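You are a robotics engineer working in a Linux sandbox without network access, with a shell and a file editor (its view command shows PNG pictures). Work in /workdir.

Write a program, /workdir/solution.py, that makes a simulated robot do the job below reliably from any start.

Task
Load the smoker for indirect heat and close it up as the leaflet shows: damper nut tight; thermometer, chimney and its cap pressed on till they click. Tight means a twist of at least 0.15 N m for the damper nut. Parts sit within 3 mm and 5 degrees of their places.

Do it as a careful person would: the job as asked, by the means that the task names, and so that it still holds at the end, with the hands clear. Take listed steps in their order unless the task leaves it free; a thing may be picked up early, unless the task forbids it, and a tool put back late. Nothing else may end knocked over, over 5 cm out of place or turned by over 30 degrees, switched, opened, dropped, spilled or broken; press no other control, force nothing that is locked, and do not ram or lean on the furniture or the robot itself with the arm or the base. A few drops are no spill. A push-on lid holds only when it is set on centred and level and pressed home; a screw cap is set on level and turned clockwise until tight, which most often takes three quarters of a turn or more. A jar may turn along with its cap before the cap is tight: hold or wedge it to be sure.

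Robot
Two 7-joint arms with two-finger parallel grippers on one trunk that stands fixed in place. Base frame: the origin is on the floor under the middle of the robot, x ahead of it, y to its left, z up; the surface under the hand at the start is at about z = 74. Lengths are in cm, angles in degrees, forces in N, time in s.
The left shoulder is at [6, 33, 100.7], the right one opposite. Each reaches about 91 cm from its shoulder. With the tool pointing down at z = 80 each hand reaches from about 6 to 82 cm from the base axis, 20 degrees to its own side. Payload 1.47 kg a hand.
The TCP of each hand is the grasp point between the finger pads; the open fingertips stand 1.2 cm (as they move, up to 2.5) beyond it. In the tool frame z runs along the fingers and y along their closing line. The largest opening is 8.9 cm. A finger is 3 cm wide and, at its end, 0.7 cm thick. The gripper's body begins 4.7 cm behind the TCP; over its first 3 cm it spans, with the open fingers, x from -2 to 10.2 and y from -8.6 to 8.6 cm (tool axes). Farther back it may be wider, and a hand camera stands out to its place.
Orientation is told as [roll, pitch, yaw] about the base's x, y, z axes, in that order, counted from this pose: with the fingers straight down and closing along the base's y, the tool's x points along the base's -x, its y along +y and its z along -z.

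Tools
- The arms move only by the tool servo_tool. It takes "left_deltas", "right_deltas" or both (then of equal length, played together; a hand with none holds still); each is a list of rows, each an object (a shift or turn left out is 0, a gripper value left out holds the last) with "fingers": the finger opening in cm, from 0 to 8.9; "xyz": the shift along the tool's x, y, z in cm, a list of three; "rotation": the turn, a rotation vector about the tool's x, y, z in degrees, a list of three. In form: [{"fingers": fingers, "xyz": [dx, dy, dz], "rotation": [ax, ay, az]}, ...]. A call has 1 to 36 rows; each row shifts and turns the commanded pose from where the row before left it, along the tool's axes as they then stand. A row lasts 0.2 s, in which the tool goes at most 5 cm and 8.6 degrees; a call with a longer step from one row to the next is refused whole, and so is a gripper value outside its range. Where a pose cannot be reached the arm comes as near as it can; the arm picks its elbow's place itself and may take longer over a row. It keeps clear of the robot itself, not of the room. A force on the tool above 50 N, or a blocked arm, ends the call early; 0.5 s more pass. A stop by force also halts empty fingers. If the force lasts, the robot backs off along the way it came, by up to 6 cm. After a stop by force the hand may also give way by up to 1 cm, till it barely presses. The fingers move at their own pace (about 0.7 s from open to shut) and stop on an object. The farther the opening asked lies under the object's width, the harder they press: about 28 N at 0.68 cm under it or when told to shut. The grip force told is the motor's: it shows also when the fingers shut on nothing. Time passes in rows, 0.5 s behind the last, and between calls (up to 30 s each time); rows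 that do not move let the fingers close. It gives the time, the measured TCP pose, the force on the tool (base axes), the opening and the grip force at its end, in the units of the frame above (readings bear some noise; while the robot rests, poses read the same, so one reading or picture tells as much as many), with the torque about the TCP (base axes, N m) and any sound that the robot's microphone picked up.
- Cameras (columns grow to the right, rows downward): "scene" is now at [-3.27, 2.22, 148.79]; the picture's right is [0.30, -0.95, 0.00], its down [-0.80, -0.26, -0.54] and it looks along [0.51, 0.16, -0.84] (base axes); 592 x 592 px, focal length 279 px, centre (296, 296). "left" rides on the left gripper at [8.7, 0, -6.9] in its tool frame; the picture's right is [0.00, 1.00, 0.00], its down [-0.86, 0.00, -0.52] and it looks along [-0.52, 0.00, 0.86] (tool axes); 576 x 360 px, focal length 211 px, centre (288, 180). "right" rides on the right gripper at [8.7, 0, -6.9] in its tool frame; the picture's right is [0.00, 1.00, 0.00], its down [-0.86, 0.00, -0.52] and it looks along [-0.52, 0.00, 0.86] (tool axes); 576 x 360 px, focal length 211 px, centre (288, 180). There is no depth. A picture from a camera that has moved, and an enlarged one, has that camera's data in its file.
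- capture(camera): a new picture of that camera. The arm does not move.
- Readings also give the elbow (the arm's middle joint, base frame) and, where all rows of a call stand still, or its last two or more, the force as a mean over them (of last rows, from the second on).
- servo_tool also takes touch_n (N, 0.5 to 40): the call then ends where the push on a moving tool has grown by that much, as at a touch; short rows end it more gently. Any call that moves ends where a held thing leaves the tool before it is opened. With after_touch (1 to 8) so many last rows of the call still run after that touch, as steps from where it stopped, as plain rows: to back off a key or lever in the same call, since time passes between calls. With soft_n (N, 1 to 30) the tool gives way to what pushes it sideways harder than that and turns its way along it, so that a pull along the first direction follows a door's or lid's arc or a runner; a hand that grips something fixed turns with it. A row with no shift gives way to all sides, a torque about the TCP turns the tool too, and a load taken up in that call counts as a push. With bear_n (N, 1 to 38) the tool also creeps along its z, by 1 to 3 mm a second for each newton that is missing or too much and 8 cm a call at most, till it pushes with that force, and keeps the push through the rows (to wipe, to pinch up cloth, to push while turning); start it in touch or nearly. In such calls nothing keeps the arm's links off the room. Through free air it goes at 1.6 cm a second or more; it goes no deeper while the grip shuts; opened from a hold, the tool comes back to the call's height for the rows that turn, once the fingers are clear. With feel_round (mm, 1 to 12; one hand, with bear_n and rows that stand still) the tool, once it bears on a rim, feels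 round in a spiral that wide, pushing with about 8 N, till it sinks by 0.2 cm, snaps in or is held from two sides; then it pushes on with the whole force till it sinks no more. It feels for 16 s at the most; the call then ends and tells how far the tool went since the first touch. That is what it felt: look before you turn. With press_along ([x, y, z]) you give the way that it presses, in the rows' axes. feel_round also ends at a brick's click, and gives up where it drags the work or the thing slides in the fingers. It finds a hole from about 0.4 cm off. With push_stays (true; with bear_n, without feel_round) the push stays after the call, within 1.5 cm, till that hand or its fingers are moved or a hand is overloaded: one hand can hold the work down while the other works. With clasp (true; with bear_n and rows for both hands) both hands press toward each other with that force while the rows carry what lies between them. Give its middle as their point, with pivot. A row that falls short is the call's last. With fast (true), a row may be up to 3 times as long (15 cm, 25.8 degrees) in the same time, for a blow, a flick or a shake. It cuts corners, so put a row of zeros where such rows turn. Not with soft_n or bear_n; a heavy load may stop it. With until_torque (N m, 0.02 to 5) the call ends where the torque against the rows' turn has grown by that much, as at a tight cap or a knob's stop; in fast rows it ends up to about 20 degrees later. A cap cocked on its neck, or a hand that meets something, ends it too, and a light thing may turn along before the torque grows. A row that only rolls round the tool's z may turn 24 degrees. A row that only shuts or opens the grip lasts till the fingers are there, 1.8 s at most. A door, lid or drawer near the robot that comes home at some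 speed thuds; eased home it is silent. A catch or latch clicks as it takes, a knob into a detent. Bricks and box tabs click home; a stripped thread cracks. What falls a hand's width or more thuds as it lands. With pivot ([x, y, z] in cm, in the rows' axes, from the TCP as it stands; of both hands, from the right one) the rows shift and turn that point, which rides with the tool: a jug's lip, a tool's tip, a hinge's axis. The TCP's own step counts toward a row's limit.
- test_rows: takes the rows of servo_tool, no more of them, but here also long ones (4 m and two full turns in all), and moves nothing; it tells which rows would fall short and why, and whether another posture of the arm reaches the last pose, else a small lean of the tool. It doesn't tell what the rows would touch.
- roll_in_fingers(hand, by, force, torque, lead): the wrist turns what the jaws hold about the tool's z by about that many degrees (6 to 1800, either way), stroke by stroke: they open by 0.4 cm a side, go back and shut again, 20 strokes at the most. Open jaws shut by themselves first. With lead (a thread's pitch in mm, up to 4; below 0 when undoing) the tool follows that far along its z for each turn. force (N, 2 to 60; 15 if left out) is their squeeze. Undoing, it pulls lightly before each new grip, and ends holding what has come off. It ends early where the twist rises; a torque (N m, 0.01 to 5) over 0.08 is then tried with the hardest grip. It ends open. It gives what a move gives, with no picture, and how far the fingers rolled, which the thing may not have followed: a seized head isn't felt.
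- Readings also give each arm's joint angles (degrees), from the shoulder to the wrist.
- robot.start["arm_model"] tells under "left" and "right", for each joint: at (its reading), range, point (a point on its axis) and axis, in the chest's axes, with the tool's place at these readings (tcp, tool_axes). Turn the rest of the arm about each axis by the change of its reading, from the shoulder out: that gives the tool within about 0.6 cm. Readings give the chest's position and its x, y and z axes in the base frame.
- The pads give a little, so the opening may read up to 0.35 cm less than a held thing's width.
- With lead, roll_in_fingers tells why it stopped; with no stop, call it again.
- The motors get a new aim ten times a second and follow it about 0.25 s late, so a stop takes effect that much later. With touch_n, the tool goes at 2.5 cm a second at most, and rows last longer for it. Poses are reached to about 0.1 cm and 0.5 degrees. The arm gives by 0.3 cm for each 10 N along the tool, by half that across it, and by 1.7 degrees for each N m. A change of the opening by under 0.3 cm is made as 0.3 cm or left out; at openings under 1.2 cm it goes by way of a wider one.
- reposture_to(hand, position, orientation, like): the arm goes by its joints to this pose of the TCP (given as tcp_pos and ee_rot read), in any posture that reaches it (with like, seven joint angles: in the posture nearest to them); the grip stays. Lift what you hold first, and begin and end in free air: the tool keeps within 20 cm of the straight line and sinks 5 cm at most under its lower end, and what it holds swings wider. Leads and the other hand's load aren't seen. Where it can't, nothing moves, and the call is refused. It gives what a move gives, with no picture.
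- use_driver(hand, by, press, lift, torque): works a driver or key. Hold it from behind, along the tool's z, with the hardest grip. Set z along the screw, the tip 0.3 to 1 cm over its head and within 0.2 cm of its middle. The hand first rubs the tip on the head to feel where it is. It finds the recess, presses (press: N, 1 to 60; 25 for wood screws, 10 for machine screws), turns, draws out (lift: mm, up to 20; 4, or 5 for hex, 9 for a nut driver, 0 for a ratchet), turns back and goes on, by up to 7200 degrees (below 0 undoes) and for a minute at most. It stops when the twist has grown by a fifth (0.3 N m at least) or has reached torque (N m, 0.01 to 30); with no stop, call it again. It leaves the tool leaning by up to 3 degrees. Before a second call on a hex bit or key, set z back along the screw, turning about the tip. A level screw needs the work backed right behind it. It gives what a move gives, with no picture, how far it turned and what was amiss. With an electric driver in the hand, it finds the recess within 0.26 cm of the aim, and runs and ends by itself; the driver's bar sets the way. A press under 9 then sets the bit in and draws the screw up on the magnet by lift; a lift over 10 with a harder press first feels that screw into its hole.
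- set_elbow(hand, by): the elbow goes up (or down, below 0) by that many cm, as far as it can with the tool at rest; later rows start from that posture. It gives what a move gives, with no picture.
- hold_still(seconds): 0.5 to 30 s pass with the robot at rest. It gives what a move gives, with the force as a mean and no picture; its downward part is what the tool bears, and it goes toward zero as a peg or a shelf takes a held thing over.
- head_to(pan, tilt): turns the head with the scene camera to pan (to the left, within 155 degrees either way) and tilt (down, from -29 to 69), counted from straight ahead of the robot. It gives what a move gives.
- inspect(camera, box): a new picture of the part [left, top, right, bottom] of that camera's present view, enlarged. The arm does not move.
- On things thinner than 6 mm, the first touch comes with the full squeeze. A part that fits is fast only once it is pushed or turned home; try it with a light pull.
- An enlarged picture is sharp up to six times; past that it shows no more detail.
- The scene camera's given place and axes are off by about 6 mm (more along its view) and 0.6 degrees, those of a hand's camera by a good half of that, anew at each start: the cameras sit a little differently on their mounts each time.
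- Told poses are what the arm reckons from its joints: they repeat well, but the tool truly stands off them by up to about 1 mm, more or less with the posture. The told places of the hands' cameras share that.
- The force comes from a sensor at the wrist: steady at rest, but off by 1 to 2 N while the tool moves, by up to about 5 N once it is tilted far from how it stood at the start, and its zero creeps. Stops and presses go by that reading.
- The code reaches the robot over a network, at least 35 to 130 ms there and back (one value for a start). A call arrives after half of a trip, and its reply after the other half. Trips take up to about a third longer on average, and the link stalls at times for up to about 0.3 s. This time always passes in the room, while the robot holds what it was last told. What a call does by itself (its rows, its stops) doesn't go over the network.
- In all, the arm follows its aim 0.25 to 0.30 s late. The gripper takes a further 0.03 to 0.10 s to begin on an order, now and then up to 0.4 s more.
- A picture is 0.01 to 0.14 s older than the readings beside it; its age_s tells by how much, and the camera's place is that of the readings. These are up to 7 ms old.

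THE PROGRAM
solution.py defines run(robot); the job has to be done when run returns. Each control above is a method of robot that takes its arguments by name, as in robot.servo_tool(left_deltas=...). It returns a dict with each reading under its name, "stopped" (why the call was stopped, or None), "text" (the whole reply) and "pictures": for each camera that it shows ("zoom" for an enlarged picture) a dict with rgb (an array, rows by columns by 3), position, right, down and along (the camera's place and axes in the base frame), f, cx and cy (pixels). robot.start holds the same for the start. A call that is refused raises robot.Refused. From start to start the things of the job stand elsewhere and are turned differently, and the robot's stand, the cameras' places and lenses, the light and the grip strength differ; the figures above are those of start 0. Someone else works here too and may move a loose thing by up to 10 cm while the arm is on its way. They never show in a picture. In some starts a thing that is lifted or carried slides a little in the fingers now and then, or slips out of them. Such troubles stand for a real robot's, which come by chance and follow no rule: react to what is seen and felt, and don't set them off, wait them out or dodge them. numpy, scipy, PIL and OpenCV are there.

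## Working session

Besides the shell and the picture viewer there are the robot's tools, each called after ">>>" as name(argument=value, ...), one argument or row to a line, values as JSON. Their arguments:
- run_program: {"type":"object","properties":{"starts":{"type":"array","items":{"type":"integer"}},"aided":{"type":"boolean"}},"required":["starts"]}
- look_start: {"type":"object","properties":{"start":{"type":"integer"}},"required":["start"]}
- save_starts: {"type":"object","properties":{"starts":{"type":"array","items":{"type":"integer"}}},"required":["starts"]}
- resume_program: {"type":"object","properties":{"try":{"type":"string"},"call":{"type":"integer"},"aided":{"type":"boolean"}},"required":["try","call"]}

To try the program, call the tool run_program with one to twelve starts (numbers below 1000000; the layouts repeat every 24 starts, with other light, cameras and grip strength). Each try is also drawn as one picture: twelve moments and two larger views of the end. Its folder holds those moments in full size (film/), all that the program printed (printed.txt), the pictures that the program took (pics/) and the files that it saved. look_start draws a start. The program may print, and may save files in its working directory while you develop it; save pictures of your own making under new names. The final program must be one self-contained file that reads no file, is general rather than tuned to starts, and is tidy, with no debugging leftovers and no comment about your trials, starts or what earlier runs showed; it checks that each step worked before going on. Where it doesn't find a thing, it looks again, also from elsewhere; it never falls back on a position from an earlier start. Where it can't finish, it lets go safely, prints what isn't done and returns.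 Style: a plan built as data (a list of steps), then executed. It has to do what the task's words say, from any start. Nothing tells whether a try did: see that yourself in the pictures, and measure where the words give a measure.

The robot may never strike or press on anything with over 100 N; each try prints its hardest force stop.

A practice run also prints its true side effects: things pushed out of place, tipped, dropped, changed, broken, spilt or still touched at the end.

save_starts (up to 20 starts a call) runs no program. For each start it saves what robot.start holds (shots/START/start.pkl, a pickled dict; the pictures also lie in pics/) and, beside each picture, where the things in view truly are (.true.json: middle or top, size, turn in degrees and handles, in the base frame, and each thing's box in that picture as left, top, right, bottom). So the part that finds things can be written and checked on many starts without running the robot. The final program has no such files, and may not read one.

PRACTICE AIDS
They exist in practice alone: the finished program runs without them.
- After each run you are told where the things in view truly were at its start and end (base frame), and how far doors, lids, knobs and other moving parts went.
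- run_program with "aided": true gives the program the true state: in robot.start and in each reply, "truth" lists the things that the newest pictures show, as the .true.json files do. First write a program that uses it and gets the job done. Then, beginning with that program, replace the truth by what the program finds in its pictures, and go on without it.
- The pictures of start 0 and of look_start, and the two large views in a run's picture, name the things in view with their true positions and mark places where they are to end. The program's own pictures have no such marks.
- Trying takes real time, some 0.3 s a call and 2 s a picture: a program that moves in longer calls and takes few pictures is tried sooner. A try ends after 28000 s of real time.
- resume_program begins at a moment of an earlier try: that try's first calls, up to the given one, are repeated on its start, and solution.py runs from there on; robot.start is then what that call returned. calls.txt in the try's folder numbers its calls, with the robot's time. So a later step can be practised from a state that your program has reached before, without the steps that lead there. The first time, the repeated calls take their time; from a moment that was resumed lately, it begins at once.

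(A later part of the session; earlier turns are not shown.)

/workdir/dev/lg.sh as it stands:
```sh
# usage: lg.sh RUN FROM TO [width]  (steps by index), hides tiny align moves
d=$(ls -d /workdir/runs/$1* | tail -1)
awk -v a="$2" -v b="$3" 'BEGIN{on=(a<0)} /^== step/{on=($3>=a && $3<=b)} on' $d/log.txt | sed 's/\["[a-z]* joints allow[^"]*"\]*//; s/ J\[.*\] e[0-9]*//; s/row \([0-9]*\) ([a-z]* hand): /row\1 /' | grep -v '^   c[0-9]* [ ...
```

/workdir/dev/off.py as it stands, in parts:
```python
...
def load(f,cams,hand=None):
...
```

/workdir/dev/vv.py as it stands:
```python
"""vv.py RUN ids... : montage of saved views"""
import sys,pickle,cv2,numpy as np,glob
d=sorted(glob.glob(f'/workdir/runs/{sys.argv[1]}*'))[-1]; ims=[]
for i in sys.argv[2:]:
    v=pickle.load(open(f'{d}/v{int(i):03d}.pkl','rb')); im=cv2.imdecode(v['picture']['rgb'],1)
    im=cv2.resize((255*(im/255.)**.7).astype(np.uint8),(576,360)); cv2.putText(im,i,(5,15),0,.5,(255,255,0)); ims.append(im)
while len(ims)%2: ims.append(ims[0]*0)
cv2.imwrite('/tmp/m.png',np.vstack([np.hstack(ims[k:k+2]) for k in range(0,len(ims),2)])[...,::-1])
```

```bash
cd /workdir; grep -l "step.* cap" runs/*/log.txt | tr '\n' ' '; echo; python - <<'E'
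import pickle,glob,numpy as np
for d in ('020_start27','020_start32','019_start33'):
    last=None
    for f in sorted(glob.glob(f'runs/{d}/v*.pkl'))[100:]:
        v=pickle.load(open(f,'rb')); t={x['name']:x for x in v['truth'] or []}
        if 'vent damper' in t and 'smoker lid' in t and t['vent damper']['centre'][2]>90:
            s=(t['vent damper']['yaw'],t['smoker lid']['yaw'],t['vent damper']['centre'],t['smoker lid']['centre'])
            if s!=last: print(d,v['call'],s)
            last=s
E
sh dev/lg.sh 020_start27 10 10 200 | head -24; sh dev/lg.sh 020_start27 12 12 200 | head -90
```

```text
runs/019_start33/log.txt runs/020_start27/log.txt runs/020_start32/log.txt runs/021_start25/log.txt runs/021_start27/log.txt runs/022_start31/log.txt runs/022_start34/log.txt 
020_start27 672 (-90.0, -90.0, [50.4, 10.7, 97.0], [50.4, 3.1, 90.7])
020_start27 680 (-89.0, -90.0, [50.4, 10.6, 95.0], [50.4, 3.1, 90.7])
020_start27 685 (-90.0, -90.0, [50.4, 10.6, 92.1], [50.4, 3.1, 90.7])
020_start27 739 (-90.0, -90.0, [50.4, 10.7, 92.1], [50.4, 3.1, 90.7])
020_start27 800 (-90.0, -90.0, [50.4, 10.6, 92.1], [50.4, 3.1, 90.7])
020_start27 816 (-90.0, -90.0, [50.4, 10.6, 92.1], [50.4, 3.0, 90.7])
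020_start27 1007 (-90.0, -90.0, [50.4, 10.6, 92.1], [50.4, 3.1, 90.7])
020_start32 636 (-179.0, -90.0, [50.4, 25.4, 97.3], [50.6, 18.0, 90.7])
020_start32 639 (-179.0, -90.0, [50.5, 25.5, 94.9], [50.6, 18.0, 90.7])
020_start32 644 (-180.0, -90.0, [50.6, 25.5, 92.1], [50.6, 18.0, 90.7])
020_start32 704 (-180.0, -90.0, [50.5, 25.6, 92.1], [50.5, 18.1, 90.7])
020_start32 936 (-180.0, -90.0, [50.4, 25.6, 92.1], [50.4, 18.1, 90.7])
020_start32 942 (-180.0, -90.0, [50.4, 25.5, 92.1], [50.4, 18.0, 90.7])
== step 10 put the drip pan in its place call 295 t 440.9 real 752
c297 l 25 p[25.9,51.96,109.98] r[0.2,-0.1,100.2] F[0.2,-0.2,0.3] w3.0 g0.1 
c298 l reposture_to {'position': [25.9,51.96,109.98],'orientation': [0.2,-0.1,100.2],'like': [10,-50,-30,127,-23,97,-95]} p[25.91,51.89,109.96] r[0.2,0.0,99.9] F[0.0,-0.2,0.3] w3.0 g0.1 
c300 r 17 p[34.52,-31.36,88.01] r[-0.1,1.1,-100.0] F[0.4,0.6,-0.5] w8.84 g0.0 
c303 r 14 p[39.02,-33.73,87.41] r[0.0,-10.7,179.9] F[0.3,0.4,-0.6] w8.84 g0.0 
 refit v89,90 drip pan s0.38 n6 at[34.12 -33.84 76.08] yaw 6.5 tilt 0.0 d[0.01 -0.08 -0.] | truth d[2.32 0.36 -0.02] yaw 6.0 tilt 0
 choose 0.1s drip pan [34.12 -33.84 76.08] yaw 7 tilt 0 sup 0.38 right cost 0.31 open 2.1 drop 0.00 tilts 5/5/0 tip[5.11 0. 1.9] to [50.45 -4.13 76.9]
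c308 r 18 p[39.43,-33.23,85.32] r[5.1,0.1,96.6] F[0.6,0.5,-0.5] w2.04 g0.1 
 refit v91 drip pan s0.34 n6 at[34.11 -33.83 76.08] yaw 6.5 tilt 0.0 d[-0. 0.01 -0.] | truth d[2.31 0.37 -0.02] yaw 6.0 tilt 0
c310 r 12 t4 p[39.42,-33.23,80.89] r[5.1,0.1,96.6] F[0.7,0.6,-0.4] w2.04 g0.1 
 refit v92 drip pan s0.38 n6 at[34.11 -33.84 76.08] yaw 6.5 tilt 0.0 d[0. -0.01 -0.] | truth d[2.31 0.36 -0.02] yaw 6.0 tilt 0
c312 r 7 t4 p[39.38,-33.24,79.73] r[5.1,-0.4,96.6] F[0.9,0.5,0.8] w2.08 g0.0 row5 TOUCH 
c313 r 3 p[39.33,-33.24,83.74] r[4.8,-0.3,96.6] F[0.5,0.8,-0.5] w2.04 g0.1 
c315 r 16 p[36.02,-44.97,104.41] r[0.0,1.3,99.9] F[0.4,0.9,-0.5] w8.84 g0.2 
c318 r 14 p[50.98,-33.89,101.4] r[-0.1,-10.7,-179.9] F[0.6,0.4,-0.5] w8.84 g0.1 
c321 r 12 p[42.6,-19.23,101.53] r[-0.2,-11.0,-119.9] F[0.7,0.4,-0.4] w8.84 g0.0 
 refit v93,94,95 firebox s0.71 n6 at[50.46 0.72 81.44] yaw -90.0 tilt 0.0 d[0. -0. -0.] | truth d[-0.04 0.12 0.09] yaw -90.0 tilt 0
 refit v93,95,94 fittings board s0.81 n6 at[64.63 -31.73 75.5] yaw -90.0 tilt 0.0 d[0.01 -0.03 0.]
 refit v95,94,93 heat baffle s0.75 n6 at[36.58 -15.44 77.17] yaw -0.4 tilt 0.0 d[0.01 0.01 -0.] | truth d[-0.02 0.06 -0.03] yaw 0.0 tilt 0
 refit v94,95,93 cooking grate s0.72 n6 at[50.25 -31.76 75.92] yaw 89.8 tilt 0.0 d[0.05 -0.04 0.] | truth d[-0.05 0.04 0.02] yaw -90.0 tilt 0
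 refit v95,93,94 brisket s0.69 n6 at[29.6 -17.86 76.] yaw 168.9 tilt 0.0 d[0. -0.02 -0.] | truth d[-0. 0.04 -0.] yaw -11.0 tilt 0
 search 1 least 0.55 0.4s: drip pan [31.65 -34.33 76.09] yaw 6 tilt 0 sup 0.60
put the drip pan in its place: the drip pan is hemmed in
== step 10 put the drip pan in its place call 322 t 480.6 real 809
== step 12 put the grease cup in its place call 391 t 590.8 real 987
c393 r 29 p[25.81,-51.94,109.93] r[-0.1,0.0,-100.1] F[-0.1,1.2,0.2] w1.4 g0.0 
c395 l 28 p[74.89,42.06,87.77] r[0.0,31.1,140.0] F[0.4,-0.4,0.4] w8.88 g0.1 
c398 l 17 p[74.09,36.43,87.55] r[0.2,-10.9,39.8] F[0.1,0.0,0.7] w8.88 g0.0 
c401 l 36 p[74.06,42.26,87.44] r[4.7,-9.3,-62.1] F[0.3,0.2,0.6] w8.88 g0.0 
c402 l 5 p[74.02,42.67,87.44] r[0.1,-11.0,-40.0] F[0.1,-0.1,0.3] w8.88 g0.0 
 freely v[116, 117, 118] 1.8s grease cup [77.84 39.56 76.25] yaw -2 tilt 0 sup 0.71 
 choose 0.3s grease cup [77.84 39.56 76.25] yaw -2 tilt 0 sup 0.71 left cost 2.20 open 5.7 drop 0.00 tilts 7/8/0 tip[0.13 0.03 2.91] to [50.46 -13.27 78.25]
c407 l 36 p[77.45,39.75,86.34] r[1.7,7.3,-159.4] F[0.2,0.3,0.2] w5.68 g0.0 
c408 l 4 p[77.69,39.55,86.29] r[0.0,7.5,-166.6] F[0.4,-0.1,0.6] w5.68 g0.0 
 refit v119 grease cup s0.74 n4 at[77.85 39.56 76.25] yaw -1.1 tilt 0.0 d[0.01 0. -0.]
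c410 l 12 t4 p[77.67,39.57,81.78] r[0.1,7.3,-167.1] F[0.2,-0.2,0.4] w5.68 g0.0 
 refit v120 grease cup GONE s0.09 n4 at[77.85 39.56 76.25] yaw -1.8 tilt 0.0 d[0. 0. 0.]
c412 l 3 p[77.69,39.54,85.79] r[0.1,7.4,-167.1] F[0.3,0.0,0.4] w5.68 g0.1 
c414 l 16 p[74.14,38.26,95.33] r[0.1,31.2,-160.1] F[0.2,0.0,0.4] w8.88 g0.0 
c417 l 20 p[70.68,45.63,93.32] r[-0.1,-10.4,-39.7] F[0.5,0.0,0.6] w8.88 g0.1 
c420 l 36 p[70.58,34.29,93.25] r[-4.8,-9.0,62.4] F[0.1,-0.1,0.6] w8.88 g0.0 
c421 l 5 p[70.58,33.41,93.21] r[-0.4,-10.9,39.9] F[0.2,0.0,0.4] w8.88 g0.0 
 search 1 least 0.55 0.4s: 
 search 1 least 0.43 0.4s: grease cup [80.21 32.34 76.25] yaw -1 tilt 0 sup 0.53
put the grease cup in its place: the grease cup is not where it was
== step 12 put the grease cup in its place call 422 t 655.1 real 1079
c424 l 23 p[43.64,-5.23,104.8] r[0.2,1.1,40.2] F[0.3,-0.2,0.4] w8.88 g0.1 
c427 l 20 p[52.99,-0.23,106.41] r[0.0,16.2,160.0] F[0.5,-0.1,0.6] w8.88 g0.1 
 refit v124,125 firebox s0.62 n6 at[50.44 0.72 81.44] yaw -90.0 tilt 0.0 d[-0.01 0. 0.] | truth d[-0.06 0.12 0.09] yaw -90.0 tilt 0
c430 l 23 p[76.59,33.7,87.94] r[0.1,31.2,159.9] F[0.3,0.1,0.6] w8.88 g0.1 
c433 l 25 p[76.43,35.39,87.46] r[0.4,-10.8,-39.9] F[0.4,-0.2,0.4] w8.88 g0.1 
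c436 l 36 p[70.59,30.54,91.95] r[-9.6,-0.3,93.2] F[0.5,-0.2,0.4] w8.88 g0.0 
c437 l 14 p[70.64,28.93,93.48] r[-0.4,-10.6,20.0] F[0.4,0.0,0.2] w8.88 g0.0 
 freely v[126, 127, 128] 1.7s grease cup [80.23 32.33 76.25] yaw 5 tilt 0 sup 0.69 
 choose 0.2s grease cup [80.23 32.33 76.25] yaw 5 tilt 0 sup 0.69 left cost 4.61 open 5.7 drop 0.00 tilts 15/15/0 tip[0.18 -0.18 2.93] to [50.44 -13.27 78.25]
c442 l 36 p[70.55,31.68,88.12] r[12.7,0.5,-120.0] F[0.3,-0.2,0.8] w5.68 g0.1 
c443 l 18 p[79.96,32.59,86.21] r[0.0,-14.7,-39.5] F[0.3,0.0,0.4] w5.68 g0.1 
 refit v129 grease cup s0.67 n4 at[80.24 32.33 76.25] yaw 4.6 tilt 0.0 d[0.01 -0. -0.]
c445 l 12 t4 p[79.98,32.56,81.78] r[0.0,-14.7,-39.5] F[0.3,-0.2,0.6] w5.68 g0.0 
 refit v130 grease cup s0.65 n5 at[80.25 32.33 76.25] yaw 3.6 tilt 0.0 d[0.01 0. -0.]
c447 l 7 t4 p[80.02,32.52,79.28] r[0.0,-15.4,-39.5] F[0.1,-0.1,0.6] w5.68 g0.0 
c450 l 3 p[80.03,32.58,80.31] r[0.1,-15.5,-39.6] F[0.1,-0.2,0.1] w3.88 g13.3 
c451 l 3 p[80.04,32.58,83.26] r[0.1,-15.5,-39.5] F[0.3,-0.1,0.0] w3.88 g13.2 
 load v132 grease cup at[0.56 0. 3.18] s0.75 
c454 l 36 p[60.39,32.53,87.17] r[0.0,-15.4,-39.5] F[0.0,0.2,0.0] w3.88 g12.9 
c455 l 36 p[44.54,30.14,90.14] r[3.4,-13.4,-51.2] F[0.3,0.0,0.4] w3.88 g13.2 
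c456 l 36 p[44.42,16.7,92.52] r[7.5,2.7,-117.6] F[0.4,-0.1,0.1] w3.88 g13.4 
c457 l 36 p[44.5,3.18,92.18] r[-6.3,3.6,175.3] F[0.0,0.1,0.3] w3.88 g13.5 
c458 l 36 p[44.54,-10.31,92.14] r[-4.9,-12.2,109.2] F[0.8,-0.1,0.1] w3.88 g13.5 
c459 l 28 p[50.38,-14.12,87.63] r[0.2,-14.8,89.9] F[0.0,-0.2,0.3] w3.88 g13.3 
 load v133 grease cup at[0.52 -0.01 3.18] s0.54 SLID d[-0.04 -0.01 0.] r[-0. -0.3 0.1]
c462 l 27 t3 p[50.48,-13.7,85.58] r[0.1,-14.7,89.9] F[0.7,-1.4,0.1] w3.88 g13.2 row16 TOUCH 
c463 l 5 {'bear_n': 6,'feel_round': 4} p[50.47,-14.5,84.74] r[0.0,-16.3,90.4] F[0.4,-1.0,1.2] w3.88 g12.9 row5 it sank and bears again,or is held from two sides; the commanded pose is now the measured
c464 l 9 t3 p[50.47,-14.5,84.74] r[-0.1,-16.3,90.4] F[0.3,-0.3,1.0] w3.88 g13.6 row3 TOUCH 
c465 l 5 p[50.51,-14.47,86.72] r[0.0,-16.3,90.4] F[0.0,-0.3,0.1] w3.88 g13.4 
 load v134 grease cup at[0.62 -0.04 2.77] s0.31 SLID d[0.11 -0.03 -0.41] r[-0.1 -2.1 -0.]
c470 l 21 t3 p[50.45,-13.25,85.85] r[-0.2,-12.6,90.0] F[0.4,-1.2,0.6] w3.88 g12.9 row7 TOUCH 
c471 l 5 {'bear_n': 6,'feel_round': 4} p[50.35,-13.91,85.34] r[-0.6,-12.2,92.3] F[4.3,-2.9,3.2] w3.88 g13.1 ['the left tool went since the first touch: [-0.06,-0.67,-0.52]']
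c472 l 13 t3 p[50.35,-13.89,85.38] r[-0.5,-12.2,92.2] F[2.5,-2.4,0.9] w3.88 g13.1 row4 TOUCH 
c473 l 3 p[50.11,-13.72,86.34] r[-0.1,-12.5,92.1] F[-0.1,-0.3,0.1] w3.88 g12.7 
 load v135 grease cup at[0.62 -0.04 2.77] s0.54 
c477 l 19 t3 p[50.4,-13.24,85.74] r[-0.2,-12.5,90.1] F[0.8,-0.4,0.9] w3.88 g13.4 row6 TOUCH 
c478 l 5 {'bear_n': 6,'feel_round': 4} p[50.41,-13.91,85.38] r[-0.7,-12.9,90.4] F[2.1,-2.1,4.8] w3.88 g13.4 ['the left tool went since the first touch: [-0.02,-0.6,-0.33]']
c479 l 13 t3 p[50.38,-13.88,85.41] r[-0.9,-12.8,90.4] F[2.1,-2.0,1.3] w3.88 g12.9 row3 TOUCH 
c480 l 3 p[50.17,-13.8,86.32] r[-0.4,-13.2,90.3] F[0.2,-0.2,0.1] w3.88 g13.0 
 load v136 grease cup at[0.62 -0.04 2.77] s0.65 
c482 l 5 p[50.26,-13.8,91.33] r[-0.4,-13.3,90.3] F[0.1,0.0,0.1] w3.88 g12.9 
c484 l 36 p[75.33,32.29,83.86] r[-0.3,-12.8,-39.6] F[0.1,0.0,0.3] w3.88 g12.7 
c485 l 4 p[80.2,32.38,83.76] r[-0.3,-12.8,-39.5] F[0.2,-0.2,0.5] w3.88 g13.2 
 load v137 grease cup at[0.62 -0.04 2.77] s0.48 
c487 l 33 t3 p[80.27,32.22,79.54] r[-0.7,-12.4,-39.5] F[0.0,0.1,0.9] w3.88 g12.9 row30 TOUCH 
c489 l 4 p[80.29,32.31,81.53] r[-0.7,-12.4,-39.5] F[0.0,0.1,0.4] w4.4 g0.1 
c490 l 3 p[80.25,32.23,84.57] r[-0.6,-12.5,-39.5] F[0.1,-0.2,0.7] w4.4 g0.0 
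 refit v138 grease cup GONE s0.24 n0 at[80.23 32.33 76.25] yaw 5.4 tilt 0.0 d[0. 0. 0.]
c493 l 12 p[72.96,38.34,93.2] r[0.3,-10.9,-40.1] F[0.0,-0.3,0.5] w8.84 g0.0 
c496 l 25 p[76.68,33.65,95.34] r[0.0,31.0,160.1] F[0.2,0.1,0.3] w8.84 g0.0 
c499 l 20 p[68.96,22.87,99.23] r[-0.1,-10.6,40.0] F[0.0,-0.1,0.4] w8.84 g0.0 
 search 1 least 0.55 0.4s: 
 search 1 least 0.43 0.4s: grease cup [81.23 31.59 76.25] yaw 0 tilt 0 sup 0.55
put the grease cup in its place: the grease cup does not go down
== step 12 put the grease cup in its place call 500 t 862.6 real 1476
c502 l 19 p[43.4,-5.21,104.72] r[0.1,1.1,40.1] F[0.2,-0.1,0.3] w8.84 g0.1 
c505 l 20 p[53.07,-0.15,106.45] r[0.1,16.2,160.0] F[-0.1,-0.1,0.4] w8.88 g0.0 
 refit v142,143 firebox s0.63 n6 at[50.44 0.73 81.44] yaw -90.0 tilt 0.0 d[-0. 0.01 0.] | truth d[-0.06 0.13 0.09] yaw -90.0 tilt 0
c508 l 27 p[78.3,34.09,87.9] r[-0.1,31.2,140.0] F[-0.2,-0.1,0.2] w8.88 g0.0 
c511 l 28 p[77.5,34.75,87.42] r[0.2,-10.7,-40.1] F[0.1,-0.3,0.4] w8.84 g0.0 
c514 l 36 p[70.48,29.75,92.04] r[-9.7,-0.3,92.9] F[0.2,-0.5,0.5] w8.88 g0.0 
c515 l 14 p[71.51,28.03,93.42] r[-0.2,-10.6,19.9] F[-0.1,-0.3,0.3] w8.84 g0.1 
 freely v[144, 145, 146] 1.9s grease cup [81.25 31.56 76.25] yaw 2 tilt 0 sup 0.70 
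 choose 0.3s grease cup [81.25 31.56 76.25] yaw 2 tilt 0 sup 0.70 left cost 5.94 open 5.7 drop 0.00 tilts 15/15/0 tip[0.18 -0.18 2.93] to [50.44 -13.26 78.25]
c520 l 36 p[70.62,42.47,88.28] r[10.3,5.9,-146.7] F[0.2,0.0,0.7] w5.76 g0.1 
c521 l 24 p[81.04,31.77,85.3] r[0.3,-15.0,-43.5] F[-0.2,0.2,0.5] w5.76 g0.0 
 refit v147 grease cup s0.67 n4 at[81.26 31.57 76.25] yaw 1.5 tilt 0.0 d[0.01 0. -0.]
c523 l 9 t4 p[80.98,31.88,81.78] r[-0.2,-14.7,-42.9] F[0.1,0.1,0.3] w5.76 g0.0 
```

```bash
cd /workdir; sh dev/lg.sh 020_start27 12 12 200 | tail -22;  sh dev/lg.sh 020_start32 12 12 200 | tail -14; cd dev; python vv.py 020_start27 132 133 134 135 150 151
```

```text
c520 l 36 p[70.62,42.47,88.28] r[10.3,5.9,-146.7] F[0.2,0.0,0.7] w5.76 g0.1 
c521 l 24 p[81.04,31.77,85.3] r[0.3,-15.0,-43.5] F[-0.2,0.2,0.5] w5.76 g0.0 
 refit v147 grease cup s0.67 n4 at[81.26 31.57 76.25] yaw 1.5 tilt 0.0 d[0.01 0. -0.]
c523 l 9 t4 p[80.98,31.88,81.78] r[-0.2,-14.7,-42.9] F[0.1,0.1,0.3] w5.76 g0.0 
 refit v148 grease cup s0.67 n5 at[81.27 31.57 76.25] yaw 1.8 tilt 0.0 d[0.01 0. -0.]
c525 l 7 t4 p[81.02,31.73,79.2] r[0.1,-15.0,-43.5] F[-0.2,-0.1,0.5] w5.76 g0.1 
c529 l 3 p[81.02,31.88,80.31] r[-0.1,-15.4,-43.4] F[0.1,-0.1,0.1] w3.88 g13.2 
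c530 l 3 p[81.0,31.9,83.29] r[-0.1,-15.4,-43.4] F[0.2,-0.1,0.2] w3.88 g13.1 
 load v150 grease cup at[0.46 0. 3.2] s0.70 
c533 l 36 p[61.09,31.9,86.76] r[0.2,-15.1,-43.5] F[0.2,-0.2,0.1] w3.88 g13.4 
c534 l 36 p[44.23,30.03,90.37] r[2.7,-14.0,-52.8] F[-0.1,0.4,0.2] w3.88 g12.9 
c535 l 36 p[44.27,16.61,92.73] r[7.5,1.6,-118.1] F[-0.1,0.1,0.1] w3.88 g13.8 
c536 l 36 p[44.27,3.28,92.39] r[-5.9,3.9,176.0] F[-0.3,0.0,0.1] w3.88 g13.4 
c537 l 36 p[44.16,-10.11,92.25] r[-5.6,-12.0,110.9] F[0.0,0.1,0.1] w3.88 g13.4 
c538 l 29 p[50.12,-14.2,87.27] r[-0.2,-15.4,90.1] F[0.0,0.1,0.0] w3.88 g13.2 
 load v151 grease cup at[0.46 0. 3.2] s0.78 
c544 l 25 t3 p[50.46,-13.68,85.65] r[0.3,-14.8,90.0] F[0.7,-0.7,1.0] w3.88 g13.8 row14 TOUCH 
c545 l 5 {'bear_n': 6,'feel_round': 4} p[50.6,-13.92,83.78] r[1.1,-14.1,90.1] F[0.1,0.2,1.0] w3.84 g12.8 row5 it sank and bears again,or is held from two sides; the commanded pose is now the measured 
c546 l 3 t3 p[50.6,-13.92,83.78] r[1.2,-14.1,90.1] F[0.0,0.0,1.0] w3.84 g12.3 row3 TOUCH 
c548 l 4 p[50.6,-13.93,85.76] r[1.2,-14.1,90.1] F[0.4,0.0,0.4] w4.4 g0.1 
 refit v152 grease cup s0.68 n1 at[50.53 -13.44 80.5] yaw -90.0 tilt 0.0 d[-0. 0.15 -0.]
grease cup: 1.9 mm and 0.0 degrees off its place
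 refit v130 grease cup s0.74 n5 at[66.61 39.12 76.25] yaw -5.2 tilt 0.0 d[0.03 -0.07 -0.]
c462 l 7 t4 p[66.57,39.12,79.3] r[0.0,-0.1,87.2] F[0.7,0.3,0.2] w5.67 g0.2 
c465 l 3 p[66.61,39.13,80.34] r[0.0,-0.1,87.5] F[0.6,0.2,-0.3] w3.75 g9.6 
c466 l 3 p[66.67,39.09,83.37] r[0.0,-0.1,87.5] F[0.4,0.3,-0.4] w3.75 g10.0 
 load v132 grease cup at[0. 0. 3.07] s0.72 
c469 l 23 p[50.46,1.31,93.06] r[-0.2,0.3,89.8] F[0.1,0.5,-0.3] w3.75 g10.2 
 load v133 grease cup at[0. 0. 3.07] s0.83 
c472 l 17 t3 p[50.47,1.19,86.62] r[0.0,-0.1,90.1] F[0.3,0.6,-0.3] w3.75 g9.1 
 load v134 grease cup at[0. 0. 3.07] s0.82 
c477 l 22 t3 p[50.57,1.76,83.53] r[0.0,-0.1,90.1] F[0.1,0.3,0.2] w3.75 g10.0 row22 TOUCH 
c479 l 4 p[50.53,1.78,85.53] r[0.0,-0.1,90.1] F[0.2,0.0,-0.1] w4.28 g0.0 
c480 l 4 p[50.58,1.76,91.58] r[0.0,-0.1,90.1] F[0.2,0.1,-0.1] w4.28 g0.0 
 refit v135 grease cup s0.81 n1 at[50.58 1.66 80.5] yaw -90.0 tilt 0.0 d[0.01 -0.1 0.]
grease cup: 0.9 mm and 0.0 degrees off its place
```

View /tmp/m.png

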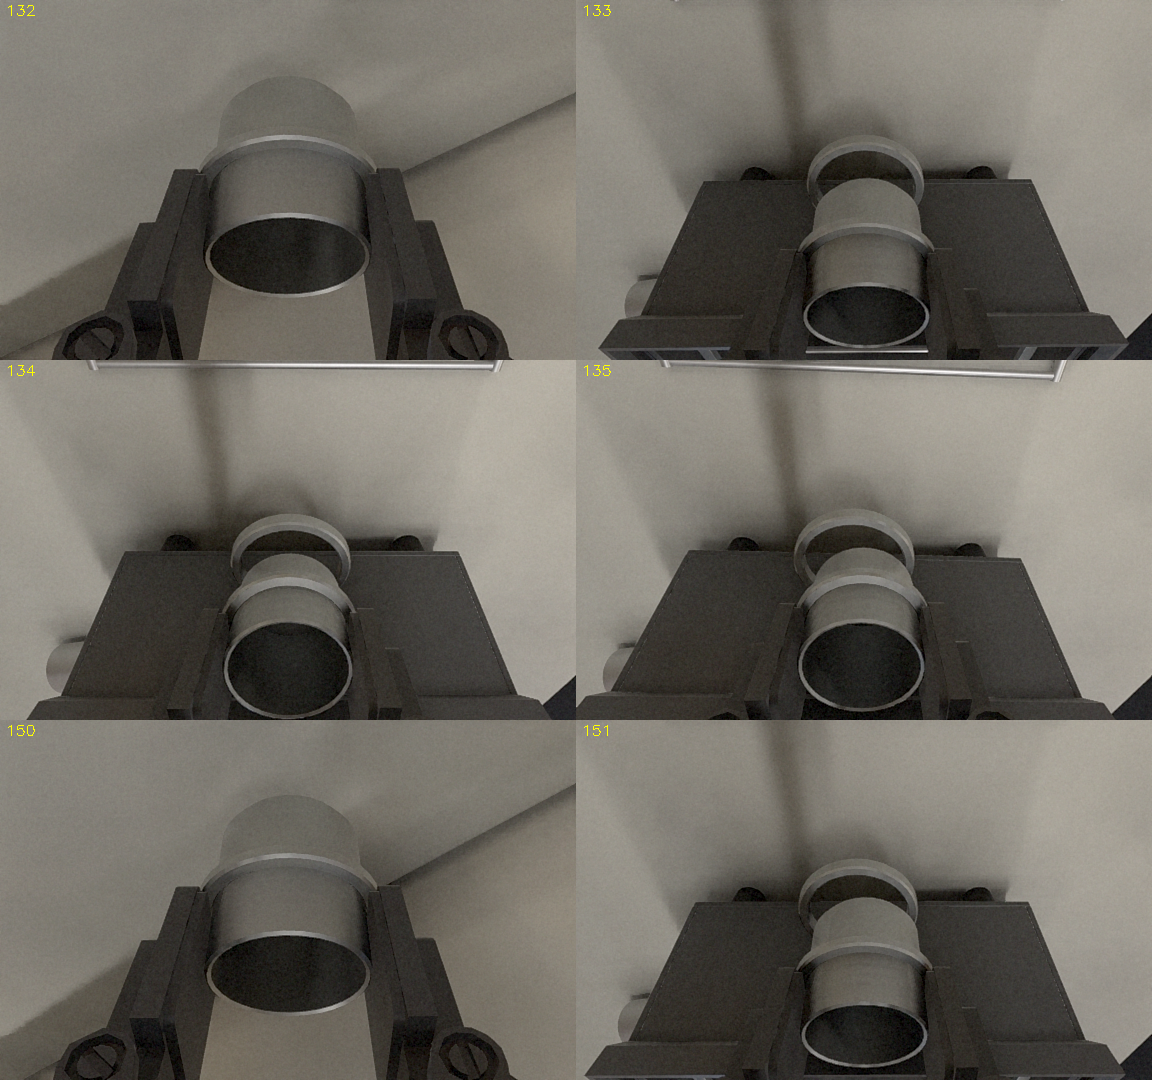

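```bash
cd /workdir; ls; wc -l src/*; cat src/00_head* src/20_models*
```

```text
dev
pics
runs
shots
solution.py
src
start0
    28 src/00_head.py
   201 src/10_geometry.py
   252 src/20_models.py
   485 src/30_vision.py
   180 src/40_arm.py
   233 src/50_planning.py
   204 src/60_scene.py
   317 src/70_handling.py
   242 src/80_job.py
  2142 total
"""Load the smoker for indirect heat and close it up as its leaflet shows.

The hand cameras survey the bench, and models of the parts are fitted to the edges in their
pictures. PLAN, at the end of this file, lists the steps. Each step looks at its part again, picks
a grip that suits both ends of the way, sets the part in under force control and checks the result.
Lengths are in cm, angles in degrees and forces in N; a pose is a 4 x 4 matrix.
"""
from collections import Counter
from contextlib import contextmanager, suppress
from dataclasses import dataclass
from functools import cached_property, lru_cache
from itertools import product
from typing import NamedTuple

import cv2
import numpy as np
from scipy.linalg import block_diag
from scipy.ndimage import gaussian_filter1d, maximum_filter1d
from scipy.spatial import ConvexHull
from scipy.spatial.transform import Rotation

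TABLE = 74.0
HANDS = {"left": 1, "right": -1}
BOTH = (1, -1)


class Setback(Exception):
    """An attempt went wrong in a way that a fresh look and another attempt may mend."""
# ------------------------------------------------------------------------------------------ models

DOWN = np.diag([-1.0, 1, -1, 1])     # the tool with its fingers down, closing along y


class Hold(NamedTuple):
    """A family of grips on a part: the pads close on one of the points, along its y unless spun."""
    points: tuple                 # best first
    width: float
    squeeze: float                # the opening asked lies this far under the width
    depths: tuple                 # how far the fingertips pass the point, best first
    pitches: tuple = (0,)         # turns of the tool about the closing line
    rolls: tuple = (0,)           # turns of the tool about its x
    spins: tuple = (0,)           # turns of the grip about the part's z
    slant: float = 0.0            # how the faces that are gripped lean about the tool's x
    sides: tuple = (0,)           # how far beside the middle of the pads the point lies
    squares: bool = True          # whether the pads undo a roll by turning the part to face them
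    price: float = 0.0            # how much worse it is than the part's best hold


@dataclass(eq=False)
class Kind:
    name: str
    shape: Shape
    tone: tuple = (0, 0, 0)       # log brightness, log red/green and log blue/green against the bench
    fold: int = 1                 # how often it looks the same in one turn about z; 0 if it is round
    flips: tuple = (np.eye(4),)   # other turns that leave it the same
    rests: tuple = (np.eye(4),)   # how it may lie on a level surface, upright first
    mistakes: tuple = (np.eye(4),)    # poses that a first search may take for its own
    details: Shape = None         # the features that tell those apart
    hollow: Shape = None          # what stands in the gripper's way, where that is less than the shape
    holds: tuple = ()
    may_drop: float = 0.0         # how far over its place it may be let go if the fingers find no room
    may_tip: float = 0.0          # and by what angle off level

    @cached_property
    def symmetries(self):
        turns = self.fold or 24
        return np.array([flip @ frame(yaw=360 * k / turns) for flip in self.flips for k in range(turns)])

    @property
    def small(self):
        return self.shape.radius < 4


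def lying(shape, tilt):
    """The pose of a shape that is tilted and rests on z = 0, with its middle over the origin."""
    pose = turn(y=tilt) @ frame(*-shape.middle)
    return raised(pose, -apply(pose, shape.corners)[:, 2].min())


def upside_down(height, about="y"):
    return frame(z=height) @ turn(**{about: 180})


def vent_holes(x, z):
    return [circle(0.52, z, x + dx, dy, 16) for dx, dy in ((1.6, 0), (-1.6, 0), (0, 1.6), (0, -1.6))]


def firebox_shape():
    lip = walls([(13.5 + out, 9 + out, z)
                 for out, z in ((0.55, 11.3), (0.55, 12.28), (0.35, 12.28), (0.13, 11.75), (0.13, 11.3))])
    body = walls([(13.5 - t, 9 - t, z) for t in (0, 0.3) for z in (2.6, 11.47)])
    rails = [block(-11, 11, 8.1 * s, 8.7 * s, 9.4, 9.77) for s in BOTH]
    guide = (0.2, 2.9), (0.62, 2.9), (0.62, 9.3), (0.42, 9.3), (0.2, 8.6)
    guides = [np.array([[x * t, y * s, z] for y in (7.4, 8.7) for x, z in guide]) for s in BOTH for t in BOTH]
    floor, ring = block(-13.2, 13.2, -8.7, 8.7, 2.6, 2.9), cylinder(2.4, 6, 6.6, 16.33)
    return Shape(lip + body + rails + guides + [floor, ring], [circle(2.1, 6.6, 16.33)], spacing=0.4)


def lid_shape():
    body = np.vstack([oblong(13.5, 9, 0), oblong(13.5, 9, 1.2), oblong(12.37, 7.85, 6.17)])
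    stud, socket = cylinder(0.25, 6.17, 8.3, -7.5, 0, 16), cylinder(0.86, 6.17, 8.17, 6.6, -4.2)
    collar, handle = cylinder(1.55, 6.17, 7.55, 8.8, 4), block(-0.87, 0.87, -4.92, 4.92, 8.8, 10.3)
    marks = vent_holes(-7.5, 6.17) + [circle(0.25, 8.17, 6.6, -4.2, 12), circle(1.3, 7.55, 8.8, 4)]
    return Shape([body, stud, socket, collar, handle], marks)


def basket_shape():
    rim = walls([(5.4 - t, 7.75 - t, z) for t in (0, 0.3) for z in (0, 2.12)])
    dividers = [block(-5.1, 5.1, y - 0.12, y + 0.12, 0, 1.5) for y in (2.48, -2.48)]
    floor, tab = block(-5.3, 5.3, -7.6, 7.6, 0, 0.4), block(-0.12, 0.12, -1.6, 1.6, 1, 5.92)
    return Shape(rim + dividers + [block(-0.12, 0.12, -7.45, 7.45, 0, 1.5), floor, tab])


def grate_shape():
    bars = [rod((1.42 * k, -8.3, 0.29), (1.42 * k, 8.3, 0.29), 0.12) for k in range(-9, 10)]
    sides = [rod((-13, 8.36 * s, 0.28), (13, 8.36 * s, 0.28), 0.16) for s in BOTH]
    posts = [rod((0, 3.03 * s, 0.3), (0, 3.03 * s, 3), 0.2) for s in BOTH]
    return Shape(bars + sides + posts + [rod((0, -2.4, 3.52), (0, 2.4, 3.52), 0.2)], spacing=0.8)


def cap_shape():
    hat = np.vstack([cylinder(2.4, 1.95, 2.76), circle(0.48, 3.6)])
    return Shape([cylinder(1.55, 0, 0.96), cylinder(1.96, 0.96, 1.17), cylinder(1.24, 1.17, 1.95), hat])


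def steps(first, last, step):
    return tuple(sorted(np.arange(first, last + step / 2, step), key=abs))


PIPE_LENGTH = 5.3
SHAPES = {
    "board": Shape([block(-12.2, 12.2, -2.75, 2.75, 0, 0.8), cylinder(0.9, 0.8, 3, 3),
                    *(cylinder(0.24, 0.8, 1.8, x, sides=12) for x in (-2.9, -9.25))]),
    "briquette": Shape([lump(2.12, 2.12, 1.4, 0.69, 0.47)]),
    "meat": Shape([lump(2.85, 6, 2, 0.58, 0.63)]),
    "baffle": Shape([block(-0.14, 0.14, -8, 8, 0, 6.34), block(-1.3, 1.3, -5, 5, 0, 0.3)]),
    "pan": Shape([np.vstack([oblong(5.36, 7.68, 4.17, 1.25), oblong(4.87, 7.25, 0, 1)])]),
    "grate": grate_shape(),
    "cup": Shape([cylinder(1.96, 0, 4.5), cylinder(2.35, 2.24, 2.66)], [circle(1.8, 4.5)]),
    "damper": Shape([cylinder(2.64, 0, 0.8, sides=12)], vent_holes(0, 0.8) + [circle(0.37, 0.8, sides=12)]),
    "nut": Shape([cylinder(0.75, 0, 0.55), cylinder(1.3, 0.55, 1.6)], [circle(0.3, 1.6, sides=12)]),
    "thermometer": Shape([cylinder(0.22, 0, 2.05, sides=12), cylinder(1.95, 2.05, 2.9), cylinder(2.15, 2.9, 3.1)],
                         [circle(1.89, 3.1)]),
    "pipe": Shape([cylinder(1.95, 0, PIPE_LENGTH)], [circle(1.65, 0), circle(1.65, PIPE_LENGTH)]),
    "cap": cap_shape(),
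}
HALF_TURN = (frame(), frame(yaw=180))
LEANS, ANY_PITCH, ANY_SIDE = steps(-30, 30, 10), steps(-165, 180, 15), (0, 0.9, -0.9)

# The bench, with its origin in the middle of its top: the shelf and leaflet over it, and what stands round it.
OVERHANG = [block(21.9, 32.8, -22.4, 22.4, 15.5, 16.9),
            np.vstack([block(22.7, 32.8, -21, 21, 17, 17), block(32, 32.8, -21, 21, 47, 47)])]
BENCH_EDGES = walls([(32.8 + t, 49 + t, 0) for t in (-0.3, 0.6)])
SURROUNDINGS = Kind("surroundings", Shape([
    block(32.8, 60, -120, 120, 0, 90), block(-18, 12, 55.5, 80, 0, 6.5), block(13, 33, 66, 120, 0, 32),
    block(-33, 13, 77, 120, 0, 16), block(10, 24, -120, -55, 0, 20)], spacing=50))
PILLARS = Kind("pillars of the arms", Shape([cylinder(8, 0, 110, 6, 33 * s, 12) for s in BOTH], spacing=50))

BENCH = Kind("bench", Shape([block(-32.8, 32.8, -49, 49, -3, 0), *OVERHANG], spacing=1.0))
BOARD = Kind("fittings board", SHAPES["board"], (0, 0.25, -0.3), mistakes=HALF_TURN,
             details=Shape([cylinder(0.9, 0.8, 3, 3)]))
FIREBOX = Kind("firebox", firebox_shape(), (-1.2, 0, 0.05), mistakes=HALF_TURN,
               details=Shape([cylinder(2.4, 6, 6.6, 16.33)], [circle(2.1, 6.6, 16.33)]))
BASKET = Kind("charcoal basket", basket_shape(), (0.2, 0, 0.06), fold=2,
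              holds=[Hold(((0, 0, 5),), 0.27, 1, (1.5, 1, 0.6), LEANS, spins=(90,))])
BRIQUETTE = Kind("briquette", SHAPES["briquette"], (-1.0, 0, 0.06), fold=4, flips=(frame(), upside_down(2.8)), may_drop=3.2, may_tip=14,
                 holds=[Hold(((0, 0, 1.4),), 4.28, 0.55, (0.7, 0.4), LEANS),
                        Hold(((0, 0, 1.4),), 4.28, 0.55, (0.7, 0.4), LEANS, steps(-24, 24, 6), squares=False, price=4)])
STICK = Kind("hickory stick", Shape([block(-1.18, 1.18, -4.48, 4.48, 0, 2.36)]), (-0.05, 0.21, -0.29), fold=2, may_drop=1.6,
             flips=[frame(z=1.18) @ turn(y=90 * k) @ frame(z=-1.18) for k in range(4)],
             holds=[Hold(tuple((0, y, 1.2) for y in (0, 1.8, -1.8, 3.6, -3.6)), 2.4, 1, (0.7, 0.1, -0.5), LEANS,
                         steps(-40, 40, 10), (90,))])
PAN = Kind("drip pan", SHAPES["pan"], (0.4, 0, 0.08), fold=2,
           hollow=Shape(walls([(5.3 - t, 7.65 - t, z) for t in (0, 0.2) for z in (0, 4.2)])),
           holds=[Hold(((5.22 * s, 0, 3.2),), 0.27, 1, (1.3, 0.8, 0.4), LEANS, spins=(90,), slant=-5 * s) for s in BOTH])
BAFFLE = Kind("heat baffle", SHAPES["baffle"], (-0.1, 0, 0.04), fold=2,
              holds=[Hold(tuple((0, y, 5.4) for y in steps(-4, 4, 2)), 0.27, 1, (1.5, 1, 0.5), LEANS, steps(-12, 12, 6), (90,))])
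GRATE = Kind("cooking grate", SHAPES["grate"], (-0.1, 0, 0.02), fold=2,
             mistakes=[frame(1.42 * k) for k in range(-2, 3)], details=Shape(SHAPES["grate"].solids[-3:]),
             holds=[Hold(((0, 0, 3.57),), 0.5, 1, (1.4, 1), LEANS, spins=(90,))])
MEAT = Kind("brisket", SHAPES["meat"], (-0.63, 0.55, -0.03), fold=2, may_drop=0.3,
            holds=[Hold(tuple((0, y, 2) for y in steps(-1, 1, 1)), 5.72, 0.3, (1.4, 1, 0.6), LEANS, steps(-18, 18, 6), (90,),
                        squares=False)])
LID = Kind("lid", lid_shape(), (-0.75, 0.62, 0.03), mistakes=HALF_TURN,
           holds=[Hold(((0, 0, 9.6),), 1.8, 2, (1.5, 1), LEANS, spins=(90, 270))])
CUP = Kind("grease cup", SHAPES["cup"], (-0.6, 0, 0.03), fold=0, may_drop=1.7,
           holds=[Hold(((0, 0, 3.9),), 3.92, 0.45, (1, 0.7, 0.4, 0), steps(-172.5, 180, 7.5), sides=ANY_SIDE)])
DAMPER = Kind("vent damper", SHAPES["damper"], (-0.2, 0, 0.04), fold=4,
              holds=[Hold(((0, 0, 0.4),), 5.1, 0.6, (0.25, 0.05, -0.15), steps(-40, 40, 10), spins=(15, 45, 75), sides=ANY_SIDE)])
NUT = Kind("damper nut", SHAPES["nut"], (-0.45, 0.2, -0.75), fold=0, rests=(frame(), lying(SHAPES["nut"], 50)),
           holds=[Hold(((0, 0, 1.1),), 2.58, 0.6, (0.65, 0.3, 0), ANY_PITCH, sides=ANY_SIDE)])
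THERMOMETER = Kind("thermometer", SHAPES["thermometer"], (0.15, 0, 0.03), fold=0,
                   rests=(frame(), lying(SHAPES["thermometer"], 49)),
                   holds=[Hold(((0, 0, 2.7),), 4.3, 1, (0.9, 0.6, 0.3), ANY_PITCH)])
PIPE = Kind("chimney pipe", SHAPES["pipe"], (-0.25, 0, 0.05), fold=0, flips=(frame(), upside_down(PIPE_LENGTH)),
            rests=(frame(), lying(SHAPES["pipe"], 90)),
            holds=[Hold(((0, 0, 3.6), (0, 0, 2.7)), 3.9, 1, (1.2, 0.7, 0.35), steps(-172.5, 180, 7.5)),
                   Hold(((0, 0, PIPE_LENGTH / 2),), PIPE_LENGTH, 1, (0.8, 0.2, -0.6), slant=90)])
CAP = Kind("chimney cap", SHAPES["cap"], (-0.86, 0, 0.03), fold=0, rests=(frame(), lying(SHAPES["cap"], 66)),
           holds=[Hold(((0, 0, 2.35),), 4.75, 1, (1, 0.7, 0.4), ANY_PITCH)])


@dataclass(eq=False)
class Thing:
    kind: Kind
    pose: np.ndarray
    support: float = 0.0          # how well its edges showed when it was last fitted
    base: "Thing" = None          # what it has been put in or on
    found: bool = True
    views: tuple = ()             # the best views of it since it last moved
    trace: tuple = None           # its edges as the camera of the hand that holds it has seen them

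    @property
    def middle(self):
        return apply(self.pose, self.kind.shape.middle)

    @property
    def stack(self):
        """What it rests on, from the bottom up, and itself."""
        return [*(self.base.stack if self.base else []), self]


def nearest_turn(kind, pose, like):
    """Of the poses in which a part looks the same as in the given one, the nearest to another."""
    if kind.fold:
        turns = pose @ kind.symmetries
    else:
        turns = np.array([pose @ flip @ frame(yaw=yaw_of(inverse(pose @ flip) @ like)) for flip in kind.flips])
    return turns[np.argmax(np.einsum("nij,ij->n", turns[:, :3, :3], like[:3, :3]))]


# The gripper, in the tool frame.

def fingertip(opening):
    """How far the fingertips stand beyond the TCP."""
    return np.sqrt(5.5 ** 2 - (opening / 2 - 0.86) ** 2) - 2.96


def finger_solids(opening):
    tip, half = fingertip(opening), opening / 2
    swing = np.arcsin((half - 0.9) / 5.5) + np.radians(23)
    knuckle = np.array([3.5 + 5.1 * np.sin(swing), -9.1 + 5.1 * np.cos(swing)])
    disc = circle(0.62, 0, sides=8)[:, :2]
    pad = [(half + y, tip - z) for y, z in ((0, 0), (0.7, 0), (1.4, 1.2), (1.4, 3.9), (0, 4.3))]
    links = [*pad[3:], (half + 2.5, tip - 5), *(disc + (half + 2.6, tip - 6.1)), *(disc + knuckle), (3.5, -9.1)]
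    return [np.array([[x * width, y * side, z] for y, z in section for x in BOTH])
            for section, width in ((pad, 1.5), (links, 1.3)) for side in BOTH]


def finger_edges(opening):
    """Points on the outline of the fingers as the hand camera sees it, and the directions there."""
    tip, half = fingertip(opening), opening / 2
    lines = np.array([((-1, half, tip - 0.2), (1, half, tip - 0.2)), ((-1.37, half, tip - 0.4), (-1.37, half, tip - 3.6)),
                      ((1.36, half + 0.25, tip), (1.36, half + 0.5, tip)),
                      ((1.5, half + 0.78, tip - 0.3), (1.5, half + 0.78, tip - 1.1))])
    start, end = np.concatenate([lines, lines * (1, -1, 1)]).transpose(1, 0, 2)
    return np.linspace(start, end, 8).reshape(-1, 3), np.tile(unit(end - start), (8, 1))


@lru_cache
def finger_points(opening):
    """Points on the fingers, and coarser ones on the rest of the hand."""
    solids = finger_solids(opening)
    return (np.vstack([skin(solid, 0.3) for solid in solids[:2]]),
            np.vstack([skin(solid, 1.0) for solid in solids[2:]] + [HAND_POINTS]))


def hand_points(opening):
    """Coarse points all over the hand."""
    fingers, rest = finger_points(round(opening, 1))
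    return np.vstack([fingers[::8], rest])


PALM = np.vstack([block(-2.4, 2.4, -4.2, 4.2, -4.4, -4.4), block(-3.7, 3.7, -5.2, 5.2, -7, -7)])
HAND_SOLIDS = [PALM, block(-3.7, 3.7, -5.2, 5.2, -15.4, -7), block(-5.7, -3.3, -1.8, 1.8, -11.7, -8),
               np.vstack([block(7.4, 10.9, -1.5, 1.5, -9.8, -7.4), block(8.8, 9.9, -1.5, 1.5, -6.4, -6.4),
                          block(3, 3, -1.5, 1.5, -14, -9)]),
               cylinder(4.7, -30, -15.4, sides=16)]
HAND_POINTS = np.vstack([skin(solid, spacing) for solid, spacing in zip(HAND_SOLIDS, (1, 2, 1.2, 1, 3.5))])
CAMERA_MOUNT = np.array([[0, -0.8557, -0.5174, 8.67], [1, 0, 0, 0], [0, -0.5174, 0.8557, -6.9], [0, 0, 0, 1]])
```

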